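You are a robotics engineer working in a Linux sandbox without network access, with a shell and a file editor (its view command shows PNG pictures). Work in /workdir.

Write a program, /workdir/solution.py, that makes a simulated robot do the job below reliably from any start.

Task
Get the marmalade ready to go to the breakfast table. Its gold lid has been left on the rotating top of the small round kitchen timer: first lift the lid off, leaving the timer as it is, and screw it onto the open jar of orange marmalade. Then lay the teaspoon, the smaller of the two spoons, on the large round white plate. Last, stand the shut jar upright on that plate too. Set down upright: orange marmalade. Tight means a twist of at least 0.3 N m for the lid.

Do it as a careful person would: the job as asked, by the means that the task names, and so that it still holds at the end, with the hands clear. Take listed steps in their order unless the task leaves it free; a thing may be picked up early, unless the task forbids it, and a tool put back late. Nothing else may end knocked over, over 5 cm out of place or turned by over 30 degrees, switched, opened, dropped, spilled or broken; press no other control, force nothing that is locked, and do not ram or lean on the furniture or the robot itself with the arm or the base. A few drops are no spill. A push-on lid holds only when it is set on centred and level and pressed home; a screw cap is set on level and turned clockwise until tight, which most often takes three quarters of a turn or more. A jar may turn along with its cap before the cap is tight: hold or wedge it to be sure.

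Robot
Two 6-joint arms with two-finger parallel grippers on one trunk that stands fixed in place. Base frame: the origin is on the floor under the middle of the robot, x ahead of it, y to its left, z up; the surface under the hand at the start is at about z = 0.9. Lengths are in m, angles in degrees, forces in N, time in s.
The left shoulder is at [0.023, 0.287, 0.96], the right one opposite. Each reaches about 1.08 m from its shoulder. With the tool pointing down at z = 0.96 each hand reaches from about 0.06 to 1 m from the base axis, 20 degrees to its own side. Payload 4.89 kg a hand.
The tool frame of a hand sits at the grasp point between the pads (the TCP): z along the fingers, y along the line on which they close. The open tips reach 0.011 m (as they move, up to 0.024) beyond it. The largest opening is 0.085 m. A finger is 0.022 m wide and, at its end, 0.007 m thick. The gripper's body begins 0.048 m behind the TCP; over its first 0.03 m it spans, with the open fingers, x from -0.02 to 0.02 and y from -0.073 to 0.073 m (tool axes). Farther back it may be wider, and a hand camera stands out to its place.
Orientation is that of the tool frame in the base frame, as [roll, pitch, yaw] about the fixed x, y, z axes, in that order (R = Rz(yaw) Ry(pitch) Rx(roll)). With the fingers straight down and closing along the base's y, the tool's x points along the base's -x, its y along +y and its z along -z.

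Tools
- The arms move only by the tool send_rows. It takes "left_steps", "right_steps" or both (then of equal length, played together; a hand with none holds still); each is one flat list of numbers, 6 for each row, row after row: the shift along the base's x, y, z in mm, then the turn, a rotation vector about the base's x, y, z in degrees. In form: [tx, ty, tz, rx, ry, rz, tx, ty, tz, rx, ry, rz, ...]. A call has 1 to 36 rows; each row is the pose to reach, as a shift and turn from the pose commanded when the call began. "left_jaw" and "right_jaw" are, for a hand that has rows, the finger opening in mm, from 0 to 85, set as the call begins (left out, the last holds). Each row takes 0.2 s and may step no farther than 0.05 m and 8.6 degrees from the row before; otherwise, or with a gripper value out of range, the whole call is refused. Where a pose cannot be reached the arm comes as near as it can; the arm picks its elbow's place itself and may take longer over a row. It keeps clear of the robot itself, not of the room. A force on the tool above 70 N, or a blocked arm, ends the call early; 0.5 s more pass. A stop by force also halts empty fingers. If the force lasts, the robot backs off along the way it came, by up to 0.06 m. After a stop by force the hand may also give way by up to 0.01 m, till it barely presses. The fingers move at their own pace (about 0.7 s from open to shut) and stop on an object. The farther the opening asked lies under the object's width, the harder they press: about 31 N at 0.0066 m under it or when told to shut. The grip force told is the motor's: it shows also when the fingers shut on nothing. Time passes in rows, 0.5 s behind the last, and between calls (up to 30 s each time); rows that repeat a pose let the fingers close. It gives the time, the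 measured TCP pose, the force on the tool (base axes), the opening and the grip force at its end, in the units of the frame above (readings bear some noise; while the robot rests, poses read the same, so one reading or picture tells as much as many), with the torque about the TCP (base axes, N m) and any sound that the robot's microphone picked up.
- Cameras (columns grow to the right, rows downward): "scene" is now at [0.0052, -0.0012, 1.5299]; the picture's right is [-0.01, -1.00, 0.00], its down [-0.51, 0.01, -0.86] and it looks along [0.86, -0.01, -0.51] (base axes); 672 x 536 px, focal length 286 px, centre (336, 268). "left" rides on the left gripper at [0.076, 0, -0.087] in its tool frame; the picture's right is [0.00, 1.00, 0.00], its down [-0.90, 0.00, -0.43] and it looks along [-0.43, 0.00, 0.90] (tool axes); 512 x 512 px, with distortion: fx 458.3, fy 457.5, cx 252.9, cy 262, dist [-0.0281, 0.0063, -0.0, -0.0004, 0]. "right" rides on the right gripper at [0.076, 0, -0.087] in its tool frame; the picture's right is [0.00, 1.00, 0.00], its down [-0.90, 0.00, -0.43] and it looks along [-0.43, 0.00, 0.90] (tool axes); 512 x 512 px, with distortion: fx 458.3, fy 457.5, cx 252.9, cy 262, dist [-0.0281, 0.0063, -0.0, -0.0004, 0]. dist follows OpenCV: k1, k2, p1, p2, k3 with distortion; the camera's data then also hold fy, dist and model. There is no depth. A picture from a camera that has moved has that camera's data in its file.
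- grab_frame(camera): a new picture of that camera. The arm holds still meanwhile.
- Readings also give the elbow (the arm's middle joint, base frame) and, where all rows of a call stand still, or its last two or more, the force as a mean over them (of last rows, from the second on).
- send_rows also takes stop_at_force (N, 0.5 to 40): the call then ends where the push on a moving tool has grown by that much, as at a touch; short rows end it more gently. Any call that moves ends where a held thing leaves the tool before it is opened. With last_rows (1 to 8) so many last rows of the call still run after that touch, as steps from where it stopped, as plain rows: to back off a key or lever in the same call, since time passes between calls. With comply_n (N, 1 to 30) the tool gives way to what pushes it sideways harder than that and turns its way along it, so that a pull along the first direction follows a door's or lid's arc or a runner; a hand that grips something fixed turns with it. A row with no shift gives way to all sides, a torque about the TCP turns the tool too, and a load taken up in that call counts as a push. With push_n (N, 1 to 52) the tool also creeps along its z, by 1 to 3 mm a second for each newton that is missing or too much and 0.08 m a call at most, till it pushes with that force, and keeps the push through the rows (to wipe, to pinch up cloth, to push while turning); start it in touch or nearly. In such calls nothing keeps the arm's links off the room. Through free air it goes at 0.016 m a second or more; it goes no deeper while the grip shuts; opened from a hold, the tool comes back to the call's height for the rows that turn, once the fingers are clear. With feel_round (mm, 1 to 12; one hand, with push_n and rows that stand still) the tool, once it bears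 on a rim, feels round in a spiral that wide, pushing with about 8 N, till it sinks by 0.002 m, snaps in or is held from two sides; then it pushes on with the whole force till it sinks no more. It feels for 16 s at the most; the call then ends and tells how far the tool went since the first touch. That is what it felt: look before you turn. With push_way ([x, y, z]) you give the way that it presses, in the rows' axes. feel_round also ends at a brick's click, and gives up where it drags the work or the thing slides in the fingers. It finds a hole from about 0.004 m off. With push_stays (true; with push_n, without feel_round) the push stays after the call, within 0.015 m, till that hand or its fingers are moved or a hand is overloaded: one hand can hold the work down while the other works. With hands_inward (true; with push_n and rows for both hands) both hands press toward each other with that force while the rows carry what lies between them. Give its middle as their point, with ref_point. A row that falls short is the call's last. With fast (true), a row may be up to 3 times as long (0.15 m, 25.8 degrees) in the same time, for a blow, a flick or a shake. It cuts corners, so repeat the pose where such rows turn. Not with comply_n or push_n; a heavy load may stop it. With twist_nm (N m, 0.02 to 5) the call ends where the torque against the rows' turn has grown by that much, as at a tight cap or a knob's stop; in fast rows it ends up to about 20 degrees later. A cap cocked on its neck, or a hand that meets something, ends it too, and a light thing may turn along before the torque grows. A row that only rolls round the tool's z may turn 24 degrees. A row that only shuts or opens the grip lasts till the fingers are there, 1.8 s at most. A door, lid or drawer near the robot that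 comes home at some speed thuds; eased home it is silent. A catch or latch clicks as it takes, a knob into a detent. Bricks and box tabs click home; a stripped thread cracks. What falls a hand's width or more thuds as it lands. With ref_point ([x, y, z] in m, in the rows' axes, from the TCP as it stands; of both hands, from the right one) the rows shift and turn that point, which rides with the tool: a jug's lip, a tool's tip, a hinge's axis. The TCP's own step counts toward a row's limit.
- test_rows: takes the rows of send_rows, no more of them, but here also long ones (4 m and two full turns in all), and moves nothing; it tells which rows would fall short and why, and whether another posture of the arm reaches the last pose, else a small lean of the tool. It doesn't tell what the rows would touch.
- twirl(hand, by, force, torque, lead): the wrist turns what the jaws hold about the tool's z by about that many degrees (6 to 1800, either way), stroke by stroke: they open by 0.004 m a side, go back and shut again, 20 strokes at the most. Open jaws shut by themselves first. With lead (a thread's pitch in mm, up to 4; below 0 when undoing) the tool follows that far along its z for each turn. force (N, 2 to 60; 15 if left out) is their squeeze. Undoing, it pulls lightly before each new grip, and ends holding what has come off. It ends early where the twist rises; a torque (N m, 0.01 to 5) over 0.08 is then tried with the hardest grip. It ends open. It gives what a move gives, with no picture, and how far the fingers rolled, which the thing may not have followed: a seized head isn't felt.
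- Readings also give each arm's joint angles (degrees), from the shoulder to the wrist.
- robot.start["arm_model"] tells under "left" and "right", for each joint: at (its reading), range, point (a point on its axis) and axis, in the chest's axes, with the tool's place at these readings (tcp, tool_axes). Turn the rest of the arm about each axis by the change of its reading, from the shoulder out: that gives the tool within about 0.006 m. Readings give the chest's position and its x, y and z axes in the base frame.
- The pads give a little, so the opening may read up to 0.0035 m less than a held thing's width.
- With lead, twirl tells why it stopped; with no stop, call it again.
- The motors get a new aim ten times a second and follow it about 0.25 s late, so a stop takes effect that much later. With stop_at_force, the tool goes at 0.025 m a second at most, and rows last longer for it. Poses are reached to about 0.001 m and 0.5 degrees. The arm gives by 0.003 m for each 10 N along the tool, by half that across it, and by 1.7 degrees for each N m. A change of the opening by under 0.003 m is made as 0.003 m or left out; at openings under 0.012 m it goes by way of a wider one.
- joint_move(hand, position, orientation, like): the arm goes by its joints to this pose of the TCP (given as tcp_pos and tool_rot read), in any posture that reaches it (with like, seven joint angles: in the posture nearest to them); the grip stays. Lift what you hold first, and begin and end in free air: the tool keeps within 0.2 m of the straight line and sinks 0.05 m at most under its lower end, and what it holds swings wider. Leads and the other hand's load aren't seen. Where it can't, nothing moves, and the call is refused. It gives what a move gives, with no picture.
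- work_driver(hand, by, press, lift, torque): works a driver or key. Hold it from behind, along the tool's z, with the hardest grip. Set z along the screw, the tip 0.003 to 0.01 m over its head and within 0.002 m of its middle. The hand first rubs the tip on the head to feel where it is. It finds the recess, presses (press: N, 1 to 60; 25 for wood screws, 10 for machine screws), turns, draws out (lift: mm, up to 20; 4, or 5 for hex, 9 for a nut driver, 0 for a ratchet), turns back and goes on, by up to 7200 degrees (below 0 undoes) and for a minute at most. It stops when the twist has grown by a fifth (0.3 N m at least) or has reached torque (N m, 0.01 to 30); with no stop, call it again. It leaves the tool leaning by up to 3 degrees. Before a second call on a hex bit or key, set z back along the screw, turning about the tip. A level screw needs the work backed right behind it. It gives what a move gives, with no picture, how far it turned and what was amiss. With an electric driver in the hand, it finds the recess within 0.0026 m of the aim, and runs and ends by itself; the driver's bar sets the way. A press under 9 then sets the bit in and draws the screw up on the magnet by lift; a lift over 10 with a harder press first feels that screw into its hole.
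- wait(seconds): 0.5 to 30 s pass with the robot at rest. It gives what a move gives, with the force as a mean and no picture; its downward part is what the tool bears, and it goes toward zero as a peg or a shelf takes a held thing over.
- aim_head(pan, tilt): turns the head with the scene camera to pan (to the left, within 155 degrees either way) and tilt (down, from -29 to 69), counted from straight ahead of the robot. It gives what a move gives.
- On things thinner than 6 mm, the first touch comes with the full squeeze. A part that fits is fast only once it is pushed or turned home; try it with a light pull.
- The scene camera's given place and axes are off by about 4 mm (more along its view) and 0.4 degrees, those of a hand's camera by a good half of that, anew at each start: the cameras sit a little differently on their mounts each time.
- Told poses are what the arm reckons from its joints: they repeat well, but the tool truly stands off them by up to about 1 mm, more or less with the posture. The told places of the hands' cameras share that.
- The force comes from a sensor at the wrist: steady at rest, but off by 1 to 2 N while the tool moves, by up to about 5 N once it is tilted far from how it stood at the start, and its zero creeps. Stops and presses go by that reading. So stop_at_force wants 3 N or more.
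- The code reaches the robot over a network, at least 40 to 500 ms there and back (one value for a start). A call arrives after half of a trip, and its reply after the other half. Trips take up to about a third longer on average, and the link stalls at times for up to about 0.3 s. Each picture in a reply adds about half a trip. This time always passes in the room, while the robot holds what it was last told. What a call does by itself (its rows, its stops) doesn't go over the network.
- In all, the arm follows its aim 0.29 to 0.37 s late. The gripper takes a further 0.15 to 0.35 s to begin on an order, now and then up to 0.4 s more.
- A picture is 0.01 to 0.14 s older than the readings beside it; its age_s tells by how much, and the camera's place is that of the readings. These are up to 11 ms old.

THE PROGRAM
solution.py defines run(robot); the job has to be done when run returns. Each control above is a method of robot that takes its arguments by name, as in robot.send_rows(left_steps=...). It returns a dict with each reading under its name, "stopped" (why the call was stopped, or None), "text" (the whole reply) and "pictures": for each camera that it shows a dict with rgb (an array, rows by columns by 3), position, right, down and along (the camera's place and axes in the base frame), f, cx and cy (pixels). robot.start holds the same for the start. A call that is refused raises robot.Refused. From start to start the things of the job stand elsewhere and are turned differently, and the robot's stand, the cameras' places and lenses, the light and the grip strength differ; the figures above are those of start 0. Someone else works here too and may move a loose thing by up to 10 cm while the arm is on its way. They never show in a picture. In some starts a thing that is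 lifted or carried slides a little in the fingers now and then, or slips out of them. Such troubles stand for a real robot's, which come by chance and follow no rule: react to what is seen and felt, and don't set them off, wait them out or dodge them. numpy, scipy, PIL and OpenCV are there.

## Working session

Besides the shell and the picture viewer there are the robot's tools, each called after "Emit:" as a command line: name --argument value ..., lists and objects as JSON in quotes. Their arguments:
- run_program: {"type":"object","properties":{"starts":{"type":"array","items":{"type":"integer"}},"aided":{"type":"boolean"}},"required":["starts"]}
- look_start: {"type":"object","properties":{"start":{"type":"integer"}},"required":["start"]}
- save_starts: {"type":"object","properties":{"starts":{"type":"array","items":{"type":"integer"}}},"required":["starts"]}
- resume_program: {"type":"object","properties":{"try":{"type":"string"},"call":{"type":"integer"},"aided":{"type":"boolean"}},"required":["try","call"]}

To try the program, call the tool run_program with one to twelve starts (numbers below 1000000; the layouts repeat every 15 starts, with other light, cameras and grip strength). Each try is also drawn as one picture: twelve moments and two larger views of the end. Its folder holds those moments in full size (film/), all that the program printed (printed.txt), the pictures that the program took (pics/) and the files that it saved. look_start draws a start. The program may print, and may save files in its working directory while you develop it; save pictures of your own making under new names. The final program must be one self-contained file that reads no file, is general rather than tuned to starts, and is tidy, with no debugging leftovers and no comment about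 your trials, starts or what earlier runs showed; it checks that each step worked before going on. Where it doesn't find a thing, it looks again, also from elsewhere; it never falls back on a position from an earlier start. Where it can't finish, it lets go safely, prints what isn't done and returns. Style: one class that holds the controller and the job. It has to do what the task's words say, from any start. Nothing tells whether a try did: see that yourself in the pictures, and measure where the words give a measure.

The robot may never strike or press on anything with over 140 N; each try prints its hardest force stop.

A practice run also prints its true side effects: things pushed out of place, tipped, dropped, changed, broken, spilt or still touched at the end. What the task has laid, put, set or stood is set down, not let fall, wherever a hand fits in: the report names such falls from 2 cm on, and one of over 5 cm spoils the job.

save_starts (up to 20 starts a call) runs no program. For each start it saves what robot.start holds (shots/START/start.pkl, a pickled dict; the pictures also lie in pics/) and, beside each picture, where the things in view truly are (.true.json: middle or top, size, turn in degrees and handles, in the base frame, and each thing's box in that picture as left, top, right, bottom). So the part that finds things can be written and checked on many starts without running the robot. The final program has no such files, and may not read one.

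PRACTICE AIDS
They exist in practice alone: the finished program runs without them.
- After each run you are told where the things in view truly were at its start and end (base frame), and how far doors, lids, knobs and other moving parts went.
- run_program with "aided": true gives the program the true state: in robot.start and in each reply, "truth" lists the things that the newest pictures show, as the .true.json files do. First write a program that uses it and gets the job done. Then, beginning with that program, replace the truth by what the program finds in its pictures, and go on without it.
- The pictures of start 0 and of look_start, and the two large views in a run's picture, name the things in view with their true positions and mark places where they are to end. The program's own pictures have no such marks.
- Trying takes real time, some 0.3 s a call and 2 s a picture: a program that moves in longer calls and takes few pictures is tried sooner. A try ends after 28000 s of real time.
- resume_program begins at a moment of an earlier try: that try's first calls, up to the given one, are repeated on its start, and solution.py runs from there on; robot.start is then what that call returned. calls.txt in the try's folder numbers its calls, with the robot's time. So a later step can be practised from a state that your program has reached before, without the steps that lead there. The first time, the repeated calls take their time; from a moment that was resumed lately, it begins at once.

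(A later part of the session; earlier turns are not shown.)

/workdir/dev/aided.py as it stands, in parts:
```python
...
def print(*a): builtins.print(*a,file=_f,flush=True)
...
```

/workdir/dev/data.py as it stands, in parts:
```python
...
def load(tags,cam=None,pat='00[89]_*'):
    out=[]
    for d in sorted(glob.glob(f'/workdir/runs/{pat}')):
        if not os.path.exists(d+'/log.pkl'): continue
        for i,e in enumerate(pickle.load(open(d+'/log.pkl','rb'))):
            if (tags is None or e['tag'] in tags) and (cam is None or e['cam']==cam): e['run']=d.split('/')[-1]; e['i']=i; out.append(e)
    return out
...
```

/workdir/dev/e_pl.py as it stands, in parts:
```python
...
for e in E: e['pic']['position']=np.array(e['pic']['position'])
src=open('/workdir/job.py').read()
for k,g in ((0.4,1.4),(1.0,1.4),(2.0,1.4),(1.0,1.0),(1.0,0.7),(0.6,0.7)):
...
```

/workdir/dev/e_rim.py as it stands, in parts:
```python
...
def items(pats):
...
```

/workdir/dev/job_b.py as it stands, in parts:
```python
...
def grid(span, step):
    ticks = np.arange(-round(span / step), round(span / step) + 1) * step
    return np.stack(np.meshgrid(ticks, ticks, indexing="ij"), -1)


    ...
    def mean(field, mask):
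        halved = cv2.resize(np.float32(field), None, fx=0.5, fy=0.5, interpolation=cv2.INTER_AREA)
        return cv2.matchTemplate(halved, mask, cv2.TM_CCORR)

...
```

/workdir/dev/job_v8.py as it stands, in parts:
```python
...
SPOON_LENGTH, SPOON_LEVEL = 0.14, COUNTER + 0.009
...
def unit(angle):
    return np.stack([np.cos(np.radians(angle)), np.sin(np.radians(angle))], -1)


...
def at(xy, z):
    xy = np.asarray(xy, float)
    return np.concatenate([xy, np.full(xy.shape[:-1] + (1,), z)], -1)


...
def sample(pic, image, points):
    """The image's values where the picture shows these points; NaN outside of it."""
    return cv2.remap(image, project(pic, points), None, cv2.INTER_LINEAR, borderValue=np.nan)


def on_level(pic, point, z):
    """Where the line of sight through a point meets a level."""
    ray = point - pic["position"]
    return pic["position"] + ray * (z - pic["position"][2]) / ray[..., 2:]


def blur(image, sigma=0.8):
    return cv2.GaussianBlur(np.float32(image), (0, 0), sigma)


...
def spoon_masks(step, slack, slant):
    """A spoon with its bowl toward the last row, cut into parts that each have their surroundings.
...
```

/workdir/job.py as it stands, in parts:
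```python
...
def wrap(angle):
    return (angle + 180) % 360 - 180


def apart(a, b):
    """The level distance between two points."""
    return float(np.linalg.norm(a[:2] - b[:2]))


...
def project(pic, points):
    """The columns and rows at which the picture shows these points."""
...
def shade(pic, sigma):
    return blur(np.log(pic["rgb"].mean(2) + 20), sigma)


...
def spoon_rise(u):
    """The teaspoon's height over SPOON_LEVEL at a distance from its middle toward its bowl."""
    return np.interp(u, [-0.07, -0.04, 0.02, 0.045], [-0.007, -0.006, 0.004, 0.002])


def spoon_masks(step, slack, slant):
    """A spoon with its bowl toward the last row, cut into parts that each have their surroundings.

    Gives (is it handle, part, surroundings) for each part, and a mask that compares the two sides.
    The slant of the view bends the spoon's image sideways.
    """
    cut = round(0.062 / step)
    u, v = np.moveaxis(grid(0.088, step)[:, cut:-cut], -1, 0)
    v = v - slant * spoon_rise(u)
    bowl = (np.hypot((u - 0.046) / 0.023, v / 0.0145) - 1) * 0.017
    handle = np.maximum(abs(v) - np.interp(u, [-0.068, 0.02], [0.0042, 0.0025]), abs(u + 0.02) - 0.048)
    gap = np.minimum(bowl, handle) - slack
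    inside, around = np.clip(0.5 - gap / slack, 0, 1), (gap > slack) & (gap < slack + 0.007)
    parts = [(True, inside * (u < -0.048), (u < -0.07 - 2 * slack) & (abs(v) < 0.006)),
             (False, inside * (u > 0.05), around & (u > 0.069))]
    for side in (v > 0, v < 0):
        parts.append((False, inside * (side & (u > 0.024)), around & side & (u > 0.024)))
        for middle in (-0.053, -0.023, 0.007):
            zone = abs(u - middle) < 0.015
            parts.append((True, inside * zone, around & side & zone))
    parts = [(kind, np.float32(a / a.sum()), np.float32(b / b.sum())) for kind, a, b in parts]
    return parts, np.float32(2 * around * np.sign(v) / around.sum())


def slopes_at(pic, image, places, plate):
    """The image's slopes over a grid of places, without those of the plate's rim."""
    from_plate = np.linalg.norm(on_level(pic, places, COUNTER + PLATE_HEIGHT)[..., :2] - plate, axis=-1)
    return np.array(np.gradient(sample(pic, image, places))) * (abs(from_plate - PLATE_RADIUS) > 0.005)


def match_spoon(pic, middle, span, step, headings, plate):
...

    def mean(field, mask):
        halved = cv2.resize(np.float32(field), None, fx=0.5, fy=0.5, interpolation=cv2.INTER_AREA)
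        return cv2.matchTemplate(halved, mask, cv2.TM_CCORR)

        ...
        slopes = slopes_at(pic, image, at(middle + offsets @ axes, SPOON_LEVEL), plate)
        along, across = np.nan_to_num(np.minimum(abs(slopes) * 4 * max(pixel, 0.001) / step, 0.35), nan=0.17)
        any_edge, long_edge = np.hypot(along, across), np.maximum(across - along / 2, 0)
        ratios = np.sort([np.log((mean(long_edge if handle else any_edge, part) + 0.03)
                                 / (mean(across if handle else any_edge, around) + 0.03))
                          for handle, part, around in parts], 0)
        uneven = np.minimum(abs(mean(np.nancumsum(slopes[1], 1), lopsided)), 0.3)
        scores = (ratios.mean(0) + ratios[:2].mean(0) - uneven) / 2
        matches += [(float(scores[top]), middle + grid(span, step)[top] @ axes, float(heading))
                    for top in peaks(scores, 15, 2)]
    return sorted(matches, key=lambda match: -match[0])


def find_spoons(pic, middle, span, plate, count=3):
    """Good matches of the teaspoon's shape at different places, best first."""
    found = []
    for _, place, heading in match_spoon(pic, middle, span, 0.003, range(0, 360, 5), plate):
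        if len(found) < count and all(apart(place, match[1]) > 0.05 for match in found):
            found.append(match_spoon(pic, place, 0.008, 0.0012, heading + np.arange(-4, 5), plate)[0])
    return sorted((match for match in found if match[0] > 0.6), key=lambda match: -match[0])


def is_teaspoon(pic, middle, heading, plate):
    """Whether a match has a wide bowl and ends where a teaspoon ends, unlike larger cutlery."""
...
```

```bash
cd /workdir && cat /tmp/bash_jobs.1000/21147ac4298e/stdout | head -40; cat > dev/e_rim6.py <<'EOF'
import sys,pickle; sys.path.insert(0,'/workdir'); import numpy as np, cv2, job as J
R=pickle.load(open('/tmp/rim5.pkl','rb'))
u,v=np.moveaxis(J.grid(0.095,0.0006)[:,95:-95],-1,0)
def feats(c):
    al,ac=np.nan_to_num(np.minimum(3.3*abs(np.float32(c['sl'])),0.35))+0.03
    ring=np.hypot((u-0.046)/0.023,v/0.0145)
    def so(along,inner,outer,comb,e=ac):
        z=abs(u-along)<0.008
        b=comb([e[z&(abs(v-s)<0.005)].mean() for s in (-0.023,0.023)])
        return max(np.log(e[z&(abs(v)>=inner)&(abs(v)<outer)].mean()/b),0)
    wide=so(0.046,0.009,0.015,np.min); o1=so(-0.084,0,0.007,np.mean); o2=so(0.084,0,0.012,np.mean)
    bg=np.median(al)
    quad=[al[(ring<1)&(np.sign(u-0.046)==a)&(np.sign(v)==b)].mean() for a in (-1,1) for b in (-1,1)]
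    both=np.minimum(al,ac)
    quad2=[both[(ring<1)&(np.sign(u-0.046)==a)&(np.sign(v)==b)].mean() for a in (-1,1) for b in (-1,1)]
    return [c['s'],wide,o1,o2,np.log(al[ring<1].mean()/bg),np.log(min(quad)/bg),np.log(np.mean(quad2)/np.median(both)),np.log(min(quad2)/np.median(both)),al[ring<1].mean(),bg]
C=[(r,c) for r in R for c in r['c']]
F=np.array([feats(c) for r,c in C]); Y=np.array([c['lab'] for r,c in C])
pickle.dump((F,Y),open('/tmp/rim6.pkl','wb'))
names='s wide o1 o2 bowl minq both minboth abs bg'.split()
ok=F[:,1]-F[:,2]-F[:,3]>0.55
for k,n in enumerate(names):
    print(n,'true',np.percentile(F[Y==1,k],[0,1,5,25,50]).round(2),'false(ok)',np.percentile(F[(Y==0)&ok,k],[50,75,95,99,100]).round(2))
print((Y==1).sum(),((Y==1)&ok).sum(),((Y==0)&ok).sum(),(Y==0).sum())
for name,sel in (('near',lambda r:r['gap']<=.03),('far',lambda r:r['gap']>.03)):
    V=[r for r in R if r['vis'] and sel(r)]; print(name,len(V),'has true cand',sum(any(c['lab']==1 for c in r['c']) for r in V))
EOF
python3 dev/e_rim6.py
```

```text
798
import pickle,glob,numpy as np,cv2,sys,os
sys.path.insert(0,'/workdir/dev')
from mont import mont
def load(tags,cam=None,pat='00[89]_*'):
    out=[]
    for d in sorted(glob.glob(f'/workdir/runs/{pat}')):
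        if not os.path.exists(d+'/log.pkl'): continue
        for i,e in enumerate(pickle.load(open(d+'/log.pkl','rb'))):
            if (tags is None or e['tag'] in tags) and (cam is None or e['cam']==cam): e['run']=d.split('/')[-1]; e['i']=i; out.append(e)
    return out
def project(pic, pts):
    d=np.asarray(pts,float)-pic['position']; z=np.maximum(d@pic['along'],1e-3); x=d@pic['right']/z; y=d@pic['down']/z
    if 'dist' in pic:
        k1,k2,p1,p2,k3=pic['dist']; r=np.minimum(x*x+y*y,2); k=1+r*(k1+r*(k2+r*k3))
        x,y=x*k+2*p1*x*y+p2*(r+2*x*x),y*k+p1*(r+2*y*y)+2*p2*x*y
    return np.stack([pic['f']*x+pic['cx'],pic.get('fy',pic['f'])*y+pic['cy']],-1)
s true [0.28 0.34 0.51 0.89 1.1 ] false(ok) [0.38 0.46 0.62 0.72 0.8 ]
wide true [0.   0.63 0.92 1.25 1.45] false(ok) [0.97 1.14 1.46 1.66 1.82]
o1 true [0. 0. 0. 0. 0.] false(ok) [0.02 0.17 0.34 0.49 0.64]
o2 true [0. 0. 0. 0. 0.] false(ok) [0.   0.   0.2  0.76 0.9 ]
bowl true [0.07 0.73 1.08 1.19 1.27] false(ok) [0.56 0.93 1.37 1.54 1.6 ]
minq true [-0.33  0.05  0.73  0.94  1.07] false(ok) [0.23 0.48 0.97 1.25 1.5 ]
both true [0.05 0.72 1.02 1.12 1.21] false(ok) [0.56 0.9  1.23 1.42 1.47]
minboth true [-0.21  0.05  0.68  0.9   1.02] false(ok) [0.17 0.4  0.92 1.11 1.28]
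abs true [0.03 0.09 0.14 0.15 0.16] false(ok) [0.07 0.11 0.16 0.18 0.19]
bg true [0.03 0.03 0.04 0.04 0.04] false(ok) [0.04 0.04 0.05 0.05 0.06]
466 446 427 1713
near 192 has true cand 155
far 302 has true cand 295
```

```bash
cd /workdir && cat > dev/e_rim7.py <<'EOF'
import sys,pickle; sys.path.insert(0,'/workdir'); import numpy as np, cv2, job as J
R=pickle.load(open('/tmp/rim5.pkl','rb')); F,Y=pickle.load(open('/tmp/rim6.pkl','rb'))
C=[(r,c) for r in R for c in r['c']]
s,wide,o1,o2,bowl,minq,both,minb,ab,bg=F.T; m=wide-o1-o2
near=np.array([r['gap']<=.03 and r['vis'] for r,c in C]); far=np.array([r['gap']>.03 and r['vis'] for r,c in C])
def ev(n,ok): print(f'{n:45s} near {((Y==1)&ok&near).sum()} far {((Y==1)&ok&far).sum()} FP {((Y==0)&ok).sum()} half {((Y==-1)&ok).sum()}')
ev('now',(s>.6)&(m>.55))
for ts in (.3,.4,.45,.5):
  for tq in (.5,.65):
    ev(f's>{ts} m>.55 minq>{tq}',(s>ts)&(m>.55)&(minq>tq))
    ev(f's>{ts} m>.55 bowl>{tq+.3}',(s>ts)&(m>.55)&(bowl>tq+.3))
    ev(f's>{ts} min(wide,minq)-o>{tq}',(s>ts)&(np.minimum(wide,minq)-o1-o2>tq))
ok=(s>.35)&(m>.55)&(minq>.55)
T=[]
for k in np.where(ok&(Y!=1))[0]:
    r,c=C[k]; im=cv2.resize(c['rgb'],None,fx=.6,fy=.6).copy()
    cv2.putText(im,f"{r['d'][-3:]}.{r['i']}",(1,10),0,0.35,(255,255,0)); cv2.putText(im,f"{s[k]:.2f} {m[k]:.1f}",(1,172),0,0.4,(0,255,0)); cv2.putText(im,f"{minq[k]:.2f} {Y[k]}",(1,186),0,0.4,(0,255,0)); T.append(im)
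while len(T)%16: T.append(0*T[0])
cv2.imwrite('dev/rim.png',np.vstack([np.hstack(T[k:k+16]) for k in range(0,len(T),16)])[...,::-1])
EOF
python3 dev/e_rim7.py
```

```text
now                                           near 118 far 291 FP 29 half 12
s>0.3 m>.55 minq>0.5                          near 132 far 294 FP 95 half 21
s>0.3 m>.55 bowl>0.8                          near 134 far 294 FP 121 half 34
s>0.3 min(wide,minq)-o>0.5                    near 123 far 293 FP 75 half 16
s>0.3 m>.55 minq>0.65                         near 132 far 291 FP 78 half 15
s>0.3 m>.55 bowl>0.95                         near 133 far 294 FP 94 half 24
s>0.3 min(wide,minq)-o>0.65                   near 118 far 281 FP 51 half 11
s>0.4 m>.55 minq>0.5                          near 129 far 293 FP 70 half 18
s>0.4 m>.55 bowl>0.8                          near 131 far 293 FP 94 half 27
s>0.4 min(wide,minq)-o>0.5                    near 120 far 292 FP 55 half 14
s>0.4 m>.55 minq>0.65                         near 129 far 291 FP 59 half 14
s>0.4 m>.55 bowl>0.95                         near 130 far 293 FP 72 half 21
s>0.4 min(wide,minq)-o>0.65                   near 116 far 281 FP 37 half 10
s>0.45 m>.55 minq>0.5                         near 128 far 293 FP 55 half 13
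s>0.45 m>.55 bowl>0.8                         near 130 far 293 FP 76 half 19
s>0.45 min(wide,minq)-o>0.5                   near 119 far 292 FP 42 half 11
s>0.45 m>.55 minq>0.65                        near 128 far 291 FP 45 half 12
s>0.45 m>.55 bowl>0.95                        near 129 far 293 FP 59 half 16
s>0.45 min(wide,minq)-o>0.65                  near 115 far 281 FP 29 half 9
s>0.5 m>.55 minq>0.5                          near 124 far 293 FP 38 half 12
s>0.5 m>.55 bowl>0.8                          near 126 far 293 FP 53 half 18
s>0.5 min(wide,minq)-o>0.5                    near 115 far 292 FP 30 half 10
s>0.5 m>.55 minq>0.65                         near 124 far 291 FP 32 half 11
s>0.5 m>.55 bowl>0.95                         near 125 far 293 FP 42 half 15
s>0.5 min(wide,minq)-o>0.65                   near 113 far 281 FP 22 half 8
```

View /workdir/dev/rim.png

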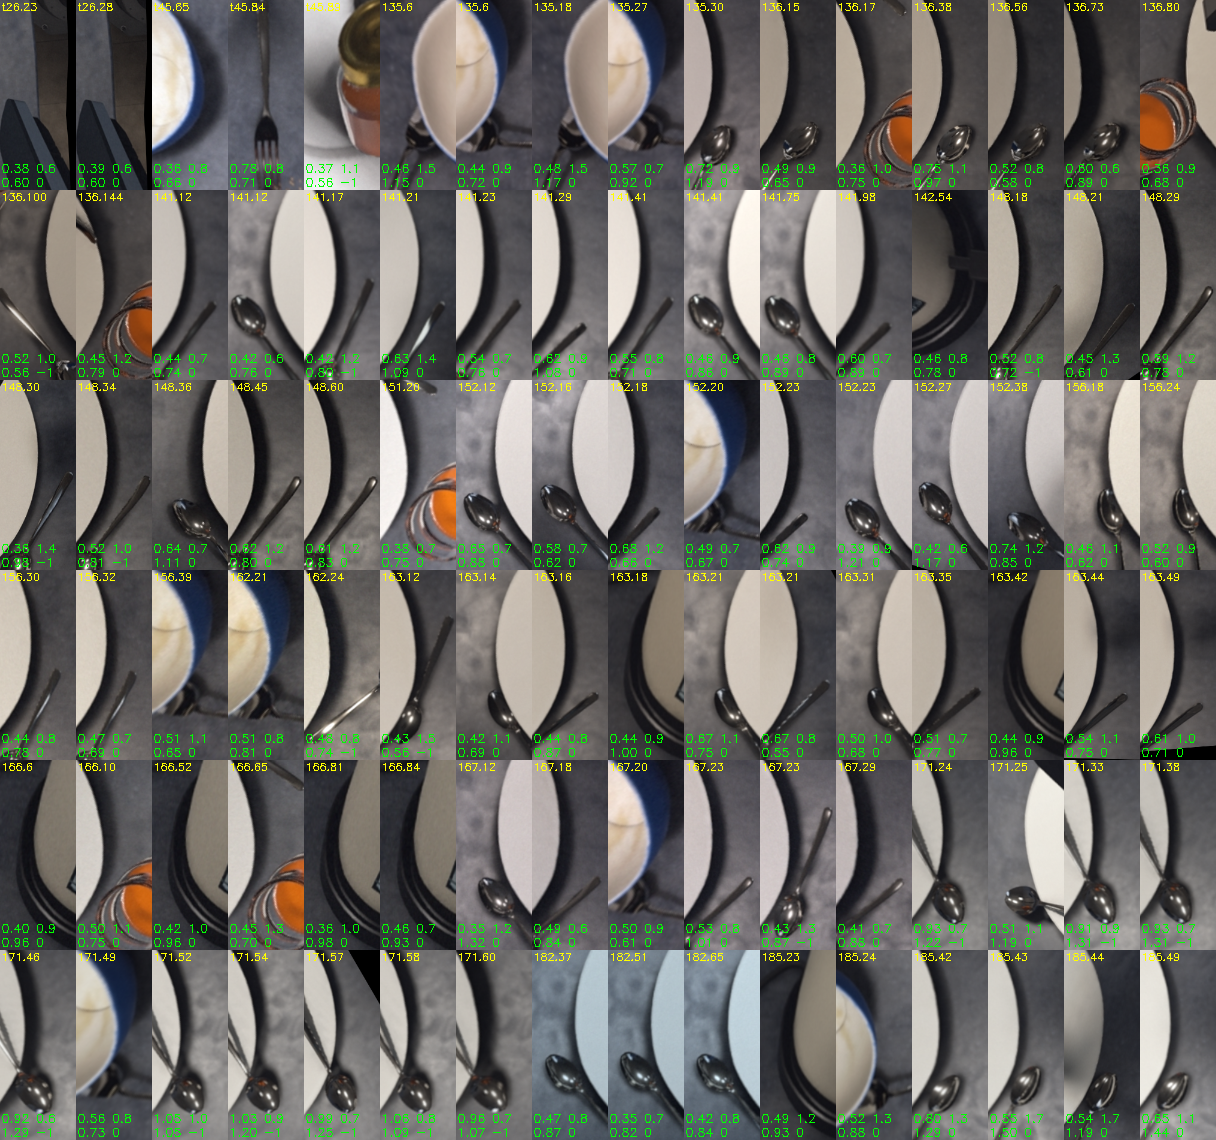

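```bash
cd /workdir && cat > dev/e_rim8.py <<'EOF'
import sys,pickle,os; sys.path.insert(0,'/workdir'); sys.path.insert(0,'/workdir/dev')
import numpy as np, cv2
cv2.setNumThreads(1)
from job_v8 import *
from e_rim import items
from multiprocessing import Pool
def partsfor(pic, middle, span, step, headings, offs):
    ray = at(middle, SPOON_LEVEL) - pic["position"]
    pixel = np.linalg.norm(ray) / pic["f"]
    slack = max(0.0015, step, pixel)
    counts = 2 * (np.array(spoon_masks(step, slack, 0)[1].shape) + 2 * round(span / step))
    ticks = [(np.arange(count) - (count - 1) / 2) * step / 2 for count in counts]
    offsets = np.stack(np.meshgrid(*ticks, indexing="ij"), -1)
    image = blur(np.log(pic["rgb"].mean(2) + offs), max(0.7, 0.4 * step / pixel))
    out=[]
    for heading in headings:
        axes = unit(np.array([heading, heading + 90]))
        parts, lopsided = spoon_masks(step, slack, ray[:2] @ axes[1] / abs(ray[2]))
        flat=sample(pic, image, at(middle + offsets @ axes, SPOON_LEVEL))
        sl=np.clip(np.array(np.gradient(flat))*4*max(pixel,0.001)/step,-.35,.35)
        al,ac=np.nan_to_num(abs(sl),nan=.17); sal,sac=np.nan_to_num(sl)
        fields=[al,ac,np.hypot(al,ac),np.maximum(ac-al/2,0),sal,sac]
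        H=[cv2.resize(np.float32(f),None,fx=.5,fy=.5,interpolation=cv2.INTER_AREA) for f in fields]
        M=[[[cv2.matchTemplate(h,m,cv2.TM_CCORR) for h in H] for m in (a,b)] for k,a,b in parts]
        un=abs(cv2.matchTemplate(cv2.resize(np.float32(np.nan_to_num(flat,nan=image.mean())),None,fx=.5,fy=.5,interpolation=cv2.INTER_AREA),lopsided,cv2.TM_CCORR))
        out.append((np.float16(M),np.float16(un)))
    return np.array([o[0] for o in out]),np.array([o[1] for o in out])
def one(job):
    p,xy,h,meta=job
    return meta,[partsfor(p,xy,0.005,0.0012,h+np.arange(-3,4,1.5),o) for o in (20,8)]
if __name__=='__main__':
    R={(r['d'],r['i']):r for r in pickle.load(open('/tmp/rim5.pkl','rb'))}
    jobs=[]
    for n,(d,i,p,c,yaw,tilt,pl,vis) in enumerate(items(['01[345]_*','029_*','03[4567]_*'])):
        r=R[(d,i)]; tr=on_level(p,c,SPOON_LEVEL)[:2]
        if r['vis'] and not d.endswith('t45') and (r['gap']<=.03 or n%3==0):
            t=[c for c in r['c'] if c['lab']==1]
            jobs.append((p,t[0]['xy'] if t else tr,t[0]['h'] if t else yaw,(d,i,1 if r['gap']<=.03 else 2)))
        for c in r['c']:
            if c['lab']==0 and (c['s']>.42 and c['ok'] or c['s']>.55): jobs.append((p,c['xy'],c['h'],(d,i,0,c['ok'])))
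    print(len(jobs),flush=True)
    with Pool(2) as P: O=P.map(one,jobs,8)
    pickle.dump(O,open('/tmp/rim8.pkl','wb'))
EOF
time python3 dev/e_rim8.py; ls -la /tmp/rim8.pkl
```

```text
505
-rw-r--r-- 1 agent agent 99104583 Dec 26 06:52 /tmp/rim8.pkl
real	2m56.379s
user	5m38.964s
sys	0m2.201s
```

```bash
cd /workdir && cat > dev/e_rim9.py <<'EOF'
import pickle,numpy as np
O=pickle.load(open('/tmp/rim8.pkl','rb'))
lab=np.array([m[2] for m,_ in O]); okk=np.array([len(m)<4 or m[3] for m,_ in O])
kind=np.array([1,0]+[0,1,1,1]*2,bool)[None,:,None,None]
def run(name,f,off=0):
    S=[]
    for m,d in O:
        M,un=d[off]; M=np.float32(M); I,A=np.moveaxis(M[:,:,0],2,0),np.moveaxis(M[:,:,1],2,0)
        S.append(f(I,A,np.float32(un)).max())
    S=np.array(S); fp=np.sort(S[(lab==0)&okk])[::-1]
    print(f'{name:34s} near',np.percentile(S[lab==1],[5,10,25,50]).round(2),'far',np.percentile(S[lab==2],[0,5,50]).round(2),'FP',fp[[0,1,2,5,10,20]].round(2),'near>fp[2]',(S[lab==1]>fp[2]).mean().round(2),'>fp[10]',(S[lab==1]>fp[10]).mean().round(2))
    return S
def comb(r,un,w=0):
    r=np.sort(r,1); return (r.mean(1)+r[:,:2].mean(1)-w*np.minimum(un,.3))/2
def mk(ki,ka,w=0,c=.03,kb=0):
    def f(I,A,un):
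        al,ac,an,lo,sal,sac=I; Aal,Aac,Aan,Alo,Asal,Asac=A
        ins=np.where(kind,np.maximum(lo-ki*abs(sac),0),np.maximum(an-kb*np.hypot(sal,sac),0)); ar=np.where(kind,Aac-ka*abs(Asac),Aan-ka*np.hypot(Asal,Asac))
        return comb(np.log((ins+c)/(np.maximum(ar,0)+c)),un,w)
    return f
if __name__=='__main__':
    print((lab==1).sum(),(lab==2).sum(),((lab==0)&okk).sum())
    run('old',mk(0,0,1))
    for ki,ka,w,kb in ((1,0,0,0),(1,1,0,0),(1,1,1,0),(1,.5,0,0),(.7,.7,0,0),(1,1,0,1),(.7,.7,.5,.7),(1,.7,0,1),(.5,1,0,1)):
        for off in (0,1): run(f'ki{ki} ka{ka} w{w} kb{kb} off{off}',mk(ki,ka,w,kb=kb),off)
EOF
time python3 dev/e_rim9.py
```

```text
192 97 147
old                                near [0.24 0.3  0.46 0.65] far [0.61 0.84 1.19] FP [0.88 0.82 0.76 0.66 0.61 0.56] near>fp[2] 0.38 >fp[10] 0.56
ki1 ka0 w0 kb0 off0                near [-0.04  0.14  0.37  0.65] far [0.58 0.77 1.13] FP [0.87 0.86 0.75 0.68 0.6  0.43] near>fp[2] 0.35 >fp[10] 0.56
ki1 ka0 w0 kb0 off1                near [-0.03  0.11  0.36  0.63] far [0.6  0.77 1.13] FP [0.91 0.86 0.77 0.7  0.6  0.46] near>fp[2] 0.32 >fp[10] 0.55
ki1 ka1 w0 kb0 off0                near [0.65 0.75 1.02 1.21] far [1.08 1.28 1.48] FP [1.32 1.24 1.14 1.03 0.96 0.84] near>fp[2] 0.6 >fp[10] 0.8
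ki1 ka1 w0 kb0 off1                near [0.66 0.76 1.03 1.23] far [1.11 1.31 1.49] FP [1.36 1.29 1.18 1.07 0.98 0.88] near>fp[2] 0.57 >fp[10] 0.78
ki1 ka1 w1 kb0 off0                near [0.55 0.66 0.92 1.14] far [1.03 1.25 1.45] FP [1.2  1.12 1.1  0.88 0.81 0.69] near>fp[2] 0.55 >fp[10] 0.84
ki1 ka1 w1 kb0 off1                near [0.55 0.66 0.91 1.16] far [1.06 1.28 1.47] FP [1.23 1.15 1.13 0.92 0.87 0.74] near>fp[2] 0.54 >fp[10] 0.79
ki1 ka0.5 w0 kb0 off0              near [0.22 0.42 0.67 0.88] far [0.8  1.02 1.31] FP [1.06 1.01 0.92 0.83 0.71 0.59] near>fp[2] 0.45 >fp[10] 0.69
ki1 ka0.5 w0 kb0 off1              near [0.22 0.4  0.67 0.87] far [0.84 1.05 1.31] FP [1.1  1.04 0.94 0.85 0.74 0.63] near>fp[2] 0.43 >fp[10] 0.65
ki0.7 ka0.7 w0 kb0 off0            near [0.47 0.61 0.83 1.04] far [0.94 1.15 1.41] FP [1.2  1.14 1.01 0.9  0.85 0.72] near>fp[2] 0.52 >fp[10] 0.74
ki0.7 ka0.7 w0 kb0 off1            near [0.48 0.61 0.84 1.04] far [0.97 1.19 1.41] FP [1.24 1.18 1.04 0.92 0.87 0.76] near>fp[2] 0.49 >fp[10] 0.7
ki1 ka1 w0 kb1 off0                near [0.61 0.7  0.95 1.18] far [1.03 1.24 1.45] FP [1.17 1.08 1.05 0.94 0.89 0.7 ] near>fp[2] 0.62 >fp[10] 0.8
ki1 ka1 w0 kb1 off1                near [0.61 0.73 0.95 1.19] far [1.07 1.29 1.47] FP [1.22 1.13 1.09 0.97 0.89 0.75] near>fp[2] 0.6 >fp[10] 0.8
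ki0.7 ka0.7 w0.5 kb0.7 off0        near [0.4  0.55 0.74 0.96] far [0.88 1.12 1.38] FP [1.08 0.99 0.93 0.79 0.73 0.55] near>fp[2] 0.53 >fp[10] 0.76
ki0.7 ka0.7 w0.5 kb0.7 off1        near [0.43 0.52 0.75 0.97] far [0.91 1.15 1.38] FP [1.11 1.03 0.96 0.79 0.75 0.57] near>fp[2] 0.51 >fp[10] 0.74
ki1 ka0.7 w0 kb1 off0              near [0.31 0.45 0.74 0.97] far [0.87 1.1  1.36] FP [1.06 0.96 0.91 0.79 0.71 0.55] near>fp[2] 0.54 >fp[10] 0.78
ki1 ka0.7 w0 kb1 off1              near [0.31 0.47 0.74 0.98] far [0.91 1.11 1.37] FP [1.11 1.01 0.94 0.8  0.73 0.57] near>fp[2] 0.53 >fp[10] 0.77
ki0.5 ka1 w0 kb1 off0              near [0.76 0.83 1.03 1.22] far [1.05 1.29 1.5 ] FP [1.21 1.14 1.12 1.03 0.94 0.81] near>fp[2] 0.6 >fp[10] 0.82
ki0.5 ka1 w0 kb1 off1              near [0.8  0.85 1.02 1.23] far [1.09 1.33 1.51] FP [1.25 1.17 1.17 1.06 0.97 0.83] near>fp[2] 0.56 >fp[10] 0.8
real	0m2.241s
user	0m2.283s
sys	0m0.040s
```

```bash
cd /workdir && cat > dev/e_rim10.py <<'EOF'
import sys; sys.path.insert(0,'/workdir/dev')
from e_rim9 import *
import cv2
R={(r['d'],r['i']):r for r in pickle.load(open('/tmp/rim5.pkl','rb'))}
S=run('x',mk(1,1,0,kb=1))
# candidate images
ims=[];cnt={}
for m,_ in O:
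    r=R[m[:2]]
    if m[2]==0:
        k=cnt.get(m[:2],0); cnt[m[:2]]=k+1
        ims.append([c for c in r['c'] if c['lab']==0 and (c['s']>.42 and c['ok'] or c['s']>.55)][k]['rgb'])
    else:
        t=[c for c in r['c'] if c['lab']==1]; ims.append(t[0]['rgb'] if t else None)
T=[]
for k in list(np.where(lab==0)[0][np.argsort(-S[lab==0])][:32])+[k for k in np.where(lab==1)[0][np.argsort(S[lab==1])] if ims[k] is not None][:32]:
    m=O[k][0]; im=cv2.resize(ims[k],None,fx=.6,fy=.6).copy()
    cv2.putText(im,f"{m[0][-3:]}.{m[1]}",(1,10),0,0.35,(255,255,0)); cv2.putText(im,f"{S[k]:.2f} {'ok' if okk[k] else ''}",(1,186),0,0.4,(0,255,0)); T.append(im)
cv2.imwrite('dev/rim.png',np.vstack([np.hstack(T[k:k+16]) for k in range(0,len(T),16)])[...,::-1])
EOF
python3 dev/e_rim10.py
```

```text
x                                  near [0.61 0.7  0.95 1.18] far [1.03 1.24 1.45] FP [1.17 1.08 1.05 0.94 0.89 0.7 ] near>fp[2] 0.62 >fp[10] 0.8
```

View /workdir/dev/rim.png

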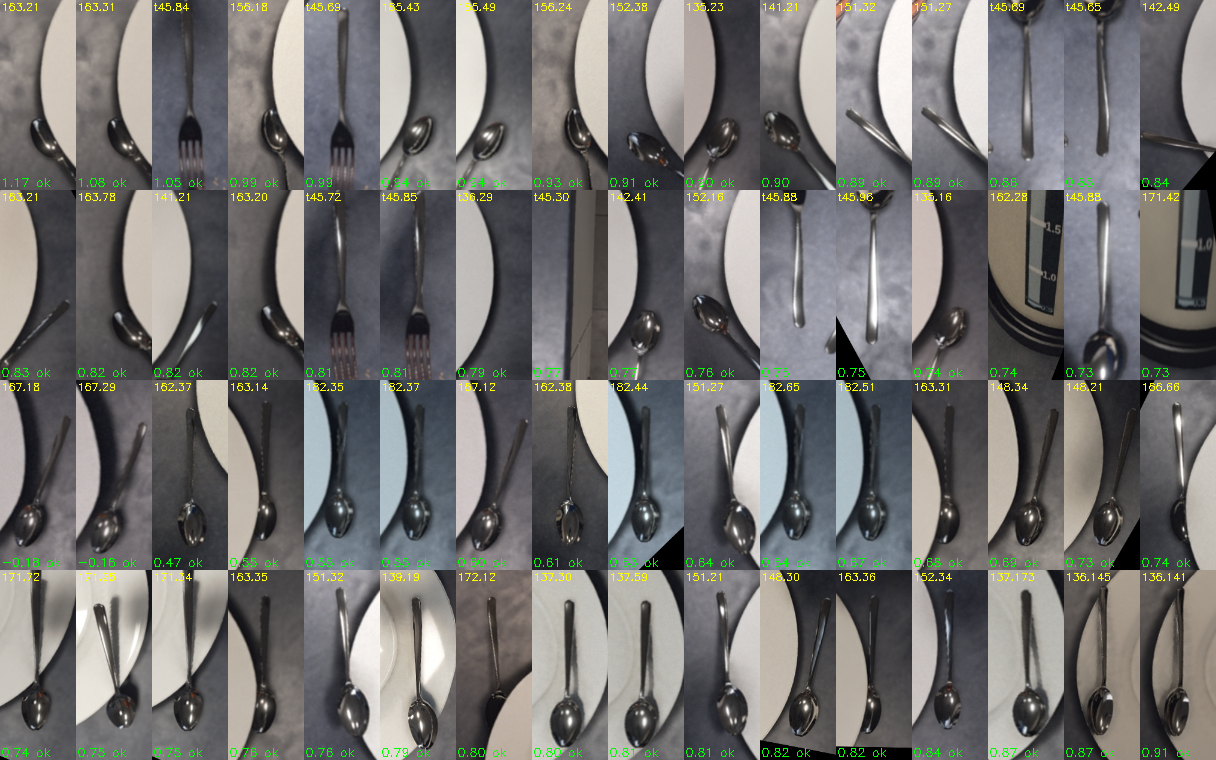

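```bash
cd /workdir && cat > dev/e_rim11.py <<'EOF'
import sys; sys.path.insert(0,'/workdir/dev')
from e_rim9 import *
def mk2(kl=0,c=.03,n=2,wm=1,ca=None):
    def f(I,A,un):
        al,ac,an,lo,sal,sac=I; Aal,Aac,Aan,Alo,Asal,Asac=A
        ins=np.where(kind,np.maximum(ac-abs(sac)-kl*(al-abs(sal)),0),np.maximum(an-np.hypot(sal,sac),0)); ar=np.where(kind,Aac-abs(Asac),Aan-np.hypot(Asal,Asac))
        r=np.sort(np.log((ins+c)/(np.maximum(ar,0)+(ca or c))),1)
        return (wm*r.mean(1)+r[:,:n].mean(1))/(1+wm)
    return f
run('lo',mk(1,1,0,kb=1))
for kw in (dict(),dict(kl=.5),dict(kl=1),dict(c=.02),dict(c=.05),dict(n=1),dict(n=3),dict(wm=0),dict(wm=3),dict(wm=0,n=4)): run(str(kw),mk2(**kw))
EOF
python3 dev/e_rim11.py
python3 - <<'EOF'
s=open('/workdir/job.py').read()
def rep(a,b):
    global s
    assert s.count(a)==1,(a,s.count(a)); s=s.replace(a,b)
a=s.index('    def mean(field, mask):'); b=s.index('        matches += [')
s=s[:a]+'''    def texture(slopes, masks):
        """The mean size of the slopes under each mask, less that of their mean, so that steps don't count."""
        size = np.nan_to_num(np.linalg.norm(slopes, axis=0), nan=0.17)
        fields = [cv2.resize(np.float32(field), None, fx=0.5, fy=0.5, interpolation=cv2.INTER_AREA)
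                  for field in (size, *np.nan_to_num(slopes))]
        means = np.array([[cv2.matchTemplate(field, mask, cv2.TM_CCORR) for mask in masks] for field in fields])
        return means[0] - np.linalg.norm(means[1:], axis=0) + 0.03

    matches = []
    for heading in headings:
        axes = unit(np.array([heading, heading + 90]))
        handle, bowl = spoon_masks(step, slack, ray[:2] @ axes[1] / abs(ray[2]))
        slopes = slopes_at(pic, image, at(middle + offsets @ axes, SPOON_LEVEL), plate)
        slopes = np.clip(slopes * 4 * max(pixel, 0.001) / step, -0.35, 0.35)
        textures = np.vstack([texture(slopes[1:], handle), texture(slopes, bowl)])
        ratios = np.sort(np.log(textures[::2] / textures[1::2]), 0)
        scores = (ratios.mean(0) + ratios[:2].mean(0)) / 2
'''+s[b:]
rep('spoon_masks(step, slack, 0)[1].shape','spoon_masks(step, slack, 0)[0][0].shape')
a=s.index('    parts = [(True, inside * (u < -0.048)'); b=s.index('def slopes_at')
s=s[:a]+'''    handle = [inside * (u < -0.048), (u < -0.07 - 2 * slack) & (abs(v) < 0.006)]
    bowl = [inside * (u > 0.05), around & (u > 0.069)]
    for side in (v > 0, v < 0):
        bowl += [inside * (side & (u > 0.024)), around & side & (u > 0.024)]
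        for middle in (-0.053, -0.023, 0.007):
            zone = abs(u - middle) < 0.015
            handle += [inside * zone, around & side & zone]
    return [[np.float32(mask / mask.sum()) for mask in masks] for masks in (handle, bowl)]


'''+s[b:]
s=s.replace('match[0] > 0.6)','match[0] > 0.5)')
open('/workdir/dev/job_c.py','w').write(s)
EOF
cat > dev/e_rim12.py <<'EOF'
import sys,pickle,time; sys.path.insert(0,'/workdir'); sys.path.insert(0,'/workdir/dev')
import numpy as np, cv2
cv2.setNumThreads(1)
import job_c as B
from e_rim import items
from multiprocessing import Pool
def one(it):
    d,i,p,c,yaw,tilt,pl,vis=it
    pl=pl+np.random.default_rng(i).normal(0,0.0015,2)
    tr=B.on_level(p,c,B.SPOON_LEVEL)[:2]
    ax=np.array([p['right'],p['down'],p['along']]); ray=ax.T@np.array([0,-0.13,1]); mid=B.on_level(p,p['position']+ray,0.9)[:2]
    out=[]
    for P in (np.array([9.,9]),pl):
        o=[]
        for s,xy,h in B.find_spoons(p,mid,0.14,P):
            dist=B.apart(xy,tr); lab=1 if dist<0.015 and abs(B.wrap(h-yaw))<25 else (0 if dist>0.06 else -1)
            offsets = B.grid(0.095, 0.0006)[:,95:-95]; u=offsets[...,0]
            places = np.dstack([xy + offsets @ B.unit(np.array([h,h+90])), B.SPOON_LEVEL + B.spoon_rise(u)])
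            o.append(dict(lab=lab,s=s,xy=xy,h=h,dist=dist,dh=B.wrap(h-yaw),ok=B.is_teaspoon(p,xy,h,P),rgb=cv2.remap(p['rgb'],B.project(p,places),None,cv2.INTER_LINEAR),sl=np.float16(B.slopes_at(p,B.shade(p,0.7),places,P))))
        out.append(o)
    gap=min(abs(B.apart(c[:2]+s*B.unit(yaw),pl)-0.134) for s in np.linspace(-.07,.07,15))
    return dict(d=d,i=i,gap=gap,z=c[2],vis=vis and abs(tr-mid).max()<0.14,c=out)
if __name__=='__main__':
    I=list(items(['01[345]_*','029_*','03[4567]_*'])); print(len(I),flush=True)
    t=time.time(); one(I[0]); print(time.time()-t,flush=True)
    with Pool(2) as P: R=P.map(one,I,8)
    pickle.dump(R,open('/tmp/rim12.pkl','wb'))
EOF
nohup python3 dev/e_rim12.py > /tmp/rim12.log 2>&1 &
sleep 45; cat /tmp/rim12.log
```

```text
lo                                 near [0.61 0.7  0.95 1.18] far [1.03 1.24 1.45] FP [1.17 1.08 1.05 0.94 0.89 0.7 ] near>fp[2] 0.62 >fp[10] 0.8
{}                                 near [0.76 0.85 1.05 1.27] far [1.08 1.35 1.57] FP [1.21 1.12 1.11 1.02 0.94 0.79] near>fp[2] 0.67 >fp[10] 0.81
{'kl': 0.5}                        near [0.63 0.74 0.97 1.2 ] far [1.03 1.26 1.47] FP [1.19 1.09 1.07 0.96 0.9  0.74] near>fp[2] 0.64 >fp[10] 0.8
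{'kl': 1}                          near [0.46 0.61 0.89 1.09] far [0.9  1.12 1.35] FP [1.16 1.07 1.03 0.87 0.87 0.68] near>fp[2] 0.6 >fp[10] 0.76
{'c': 0.02}                        near [0.88 0.96 1.18 1.42] far [1.21 1.54 1.79] FP [1.4  1.3  1.27 1.16 1.09 0.9 ] near>fp[2] 0.65 >fp[10] 0.8
{'c': 0.05}                        near [0.62 0.69 0.86 1.04] far [0.9  1.08 1.28] FP [0.97 0.9  0.9  0.81 0.77 0.64] near>fp[2] 0.71 >fp[10] 0.82
{'n': 1}                           near [0.71 0.79 1.   1.21] far [1.05 1.34 1.56] FP [1.17 1.09 1.08 0.93 0.87 0.75] near>fp[2] 0.66 >fp[10] 0.83
{'n': 3}                           near [0.83 0.87 1.1  1.31] far [1.14 1.36 1.59] FP [1.25 1.17 1.12 1.07 0.97 0.83] near>fp[2] 0.73 >fp[10] 0.83
{'wm': 0}                          near [0.47 0.54 0.72 1.02] far [0.82 1.21 1.46] FP [1.03 0.93 0.88 0.77 0.65 0.5 ] near>fp[2] 0.6 >fp[10] 0.8
{'wm': 3}                          near [0.92 1.   1.22 1.4 ] far [1.23 1.41 1.62] FP [1.35 1.28 1.21 1.15 1.12 0.96] near>fp[2] 0.76 >fp[10] 0.81
{'wm': 0, 'n': 4}                  near [0.67 0.74 0.94 1.19] far [0.98 1.28 1.54] FP [1.17 1.12 1.   0.98 0.86 0.66] near>fp[2] 0.68 >fp[10] 0.79
798
3.318119525909424
```

```bash
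sleep 570; cat /tmp/rim12.log; ls -la /tmp/rim12.pkl
```

```text
798
3.318119525909424ls: cannot access '/tmp/rim12.pkl': No such file or directory
```

```bash
for i in $(seq 57); do [ -f /tmp/rim12.pkl ] && break; sleep 10; done; ls -la /tmp/rim12.pkl
```

```text
ls: cannot access '/tmp/rim12.pkl': No such file or directory
```

```bash
for i in $(seq 57); do [ -f /tmp/rim12.pkl ] && break; sleep 10; done; sleep 3; cd /workdir; cat > dev/e_rim13.py <<'EOF'
import sys,pickle; sys.path.insert(0,'/workdir'); import numpy as np, cv2, job as J
R=pickle.load(open('/tmp/rim12.pkl','rb'))
R=[r for r in R if not (r['d'].endswith('t45') and r['vis'] and r['z']>.91)]
near=[r for r in R if r['vis'] and r['gap']<=.03]; far=[r for r in R if r['vis'] and r['gap']>.03]; rest=[r for r in R if not r['vis']]
def ev(name,k,ok):
    f=lambda r: next((c['lab'] for c in r['c'][k] if ok(c)),None)
    print(f'{name:22s}',*[f"{n} {len(X)}: TP {sum(f(r)==1 for r in X)} FP {sum(f(r)==0 for r in X)} half {sum(f(r)==-1 for r in X)} |" for n,X in (('near',near),('far',far),('rest',rest))])
if __name__=='__main__':
    for k in (0,1):
        for th in (.7,.8,.9,1.0,1.1): ev(f'mask{k} {th}',k,lambda c:c['s']>th and c['ok'])
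    R5=pickle.load(open('/tmp/rim5.pkl','rb')); D={(r['d'],r['i']):r for r in R5}
    for r in R: r['c'].append(D[r['d'],r['i']]['c'][:3])
    ev('v8',2,lambda c:c['s']>.6 and c['ok'])
EOF
python3 dev/e_rim13.py
```

```text
mask0 0.7              near 192: TP 116 FP 18 half 16 | far 291: TP 289 FP 0 half 0 | rest 304: TP 8 FP 21 half 2 |
mask0 0.8              near 192: TP 116 FP 12 half 9 | far 291: TP 289 FP 0 half 0 | rest 304: TP 7 FP 14 half 0 |
mask0 0.9              near 192: TP 114 FP 8 half 5 | far 291: TP 289 FP 0 half 0 | rest 304: TP 6 FP 6 half 0 |
mask0 1.0              near 192: TP 107 FP 4 half 3 | far 291: TP 289 FP 0 half 0 | rest 304: TP 3 FP 2 half 0 |
mask0 1.1              near 192: TP 102 FP 2 half 2 | far 291: TP 287 FP 0 half 0 | rest 304: TP 1 FP 1 half 0 |
mask1 0.7              near 192: TP 151 FP 0 half 6 | far 291: TP 289 FP 0 half 0 | rest 304: TP 10 FP 15 half 0 |
mask1 0.8              near 192: TP 151 FP 0 half 2 | far 291: TP 289 FP 0 half 0 | rest 304: TP 10 FP 11 half 0 |
mask1 0.9              near 192: TP 150 FP 0 half 1 | far 291: TP 289 FP 0 half 0 | rest 304: TP 9 FP 4 half 0 |
mask1 1.0              near 192: TP 147 FP 0 half 0 | far 291: TP 289 FP 0 half 0 | rest 304: TP 8 FP 2 half 0 |
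mask1 1.1              near 192: TP 140 FP 0 half 0 | far 291: TP 287 FP 0 half 0 | rest 304: TP 5 FP 1 half 0 |
v8                     near 192: TP 118 FP 9 half 10 | far 291: TP 289 FP 0 half 0 | rest 304: TP 3 FP 8 half 1 |
```

```bash
cd /workdir; cat > dev/e_rim14.py <<'EOF'
import sys; sys.path.insert(0,'/workdir/dev')
from e_rim13 import *
u,v=np.moveaxis(J.grid(0.095,0.0006)[:,95:-95],-1,0)
def feats(c):
    s=np.nan_to_num(np.clip(3.3*np.float32(c['sl'][1]),-.35,.35))
    one=lambda m: abs(s[m]).mean()+.03
    two=lambda m: abs(s[m]).mean()-abs(s[m].mean())+.03
    out={}
    for n,(fi,fb) in dict(a=(one,one),b=(one,two),c=(two,two)).items():
      for cn,cb in (('min',np.min),('mean',np.mean),('max',np.max)):
        r=[]
        for along,inner,outer in ((0.046,0.009,0.015),(-0.084,0,0.007),(0.084,0,0.012)):
            z=abs(u-along)<0.008
            r.append(np.log(fi(z&(abs(v)>=inner)&(abs(v)<outer))/cb([fb(z&(abs(v-k)<0.005)) for k in (-.023,.023)])))
        out[n+cn]=np.maximum(r,0)
    c['f']=out
for r in R:
    for c in r['c'][1]: feats(c)
for th in (.9,1.0):
  ev(f'{th} now',1,lambda c:c['s']>th and c['ok'])
  ev(f'{th} none',1,lambda c:c['s']>th)
  for w,o in (('amin','cmean'),('cmean','cmean'),('cmin','cmean'),('cmin','cmin'),('cmean','cmin')):
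    for m in (.55,.75): ev(f'{th} {w} {o} {m}',1,lambda c:c['s']>th and c['f'][w][0]-c['f'][o][1:].sum()>m)
T=[]
for grp in ([(r,c) for r in R for c in r['c'][1] if c['lab']!=1 and c['s']>.88],[(r,c) for r in near+far for c in r['c'][1] if c['lab']==1 and not(c['s']>1 and c['ok'])]):
    for r,c in sorted(grp,key=lambda x:-x[1]['s'])[:48]:
        im=cv2.resize(c['rgb'],None,fx=.6,fy=.6).copy()
        cv2.putText(im,f"{r['d'][-3:]}.{r['i']}",(1,10),0,0.35,(255,255,0)); cv2.putText(im,f"{c['s']:.2f} {'ok' if c['ok'] else ''}",(1,186),0,0.4,(0,255,0)); T.append(im)
    while len(T)%16: T.append(0*T[0])
cv2.imwrite('dev/rim.png',np.vstack([np.hstack(T[k:k+16]) for k in range(0,len(T),16)])[...,::-1])
EOF
python3 dev/e_rim14.py
```

```text
0.9 now                near 192: TP 150 FP 0 half 1 | far 291: TP 289 FP 0 half 0 | rest 304: TP 9 FP 4 half 0 |
0.9 none               near 192: TP 173 FP 0 half 5 | far 291: TP 291 FP 0 half 0 | rest 304: TP 11 FP 19 half 0 |
0.9 amin cmean 0.55    near 192: TP 160 FP 0 half 0 | far 291: TP 289 FP 0 half 0 | rest 304: TP 10 FP 4 half 0 |
0.9 amin cmean 0.75    near 192: TP 148 FP 0 half 0 | far 291: TP 283 FP 0 half 0 | rest 304: TP 8 FP 4 half 0 |
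0.9 cmean cmean 0.55   near 192: TP 147 FP 0 half 0 | far 291: TP 287 FP 0 half 0 | rest 304: TP 9 FP 6 half 0 |
0.9 cmean cmean 0.75   near 192: TP 140 FP 0 half 0 | far 291: TP 272 FP 0 half 0 | rest 304: TP 8 FP 6 half 0 |
0.9 cmin cmean 0.55    near 192: TP 153 FP 0 half 0 | far 291: TP 288 FP 0 half 0 | rest 304: TP 10 FP 6 half 0 |
0.9 cmin cmean 0.75    near 192: TP 149 FP 0 half 0 | far 291: TP 280 FP 0 half 0 | rest 304: TP 9 FP 6 half 0 |
0.9 cmin cmin 0.55     near 192: TP 151 FP 0 half 0 | far 291: TP 287 FP 0 half 0 | rest 304: TP 9 FP 5 half 0 |
0.9 cmin cmin 0.75     near 192: TP 143 FP 0 half 0 | far 291: TP 273 FP 0 half 0 | rest 304: TP 9 FP 3 half 0 |
0.9 cmean cmin 0.55    near 192: TP 143 FP 0 half 0 | far 291: TP 283 FP 0 half 0 | rest 304: TP 7 FP 4 half 0 |
0.9 cmean cmin 0.75    near 192: TP 127 FP 0 half 0 | far 291: TP 262 FP 0 half 0 | rest 304: TP 7 FP 3 half 0 |
1.0 now                near 192: TP 147 FP 0 half 0 | far 291: TP 289 FP 0 half 0 | rest 304: TP 8 FP 2 half 0 |
1.0 none               near 192: TP 167 FP 0 half 4 | far 291: TP 291 FP 0 half 0 | rest 304: TP 9 FP 8 half 0 |
1.0 amin cmean 0.55    near 192: TP 157 FP 0 half 0 | far 291: TP 289 FP 0 half 0 | rest 304: TP 8 FP 2 half 0 |
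1.0 amin cmean 0.75    near 192: TP 145 FP 0 half 0 | far 291: TP 283 FP 0 half 0 | rest 304: TP 7 FP 2 half 0 |
1.0 cmean cmean 0.55   near 192: TP 145 FP 0 half 0 | far 291: TP 287 FP 0 half 0 | rest 304: TP 8 FP 3 half 0 |
1.0 cmean cmean 0.75   near 192: TP 139 FP 0 half 0 | far 291: TP 272 FP 0 half 0 | rest 304: TP 7 FP 3 half 0 |
1.0 cmin cmean 0.55    near 192: TP 151 FP 0 half 0 | far 291: TP 288 FP 0 half 0 | rest 304: TP 9 FP 3 half 0 |
1.0 cmin cmean 0.75    near 192: TP 147 FP 0 half 0 | far 291: TP 280 FP 0 half 0 | rest 304: TP 8 FP 3 half 0 |
1.0 cmin cmin 0.55     near 192: TP 149 FP 0 half 0 | far 291: TP 287 FP 0 half 0 | rest 304: TP 8 FP 3 half 0 |
1.0 cmin cmin 0.75     near 192: TP 141 FP 0 half 0 | far 291: TP 273 FP 0 half 0 | rest 304: TP 8 FP 1 half 0 |
1.0 cmean cmin 0.55    near 192: TP 142 FP 0 half 0 | far 291: TP 283 FP 0 half 0 | rest 304: TP 6 FP 2 half 0 |
1.0 cmean cmin 0.75    near 192: TP 126 FP 0 half 0 | far 291: TP 262 FP 0 half 0 | rest 304: TP 6 FP 1 half 0 |
```

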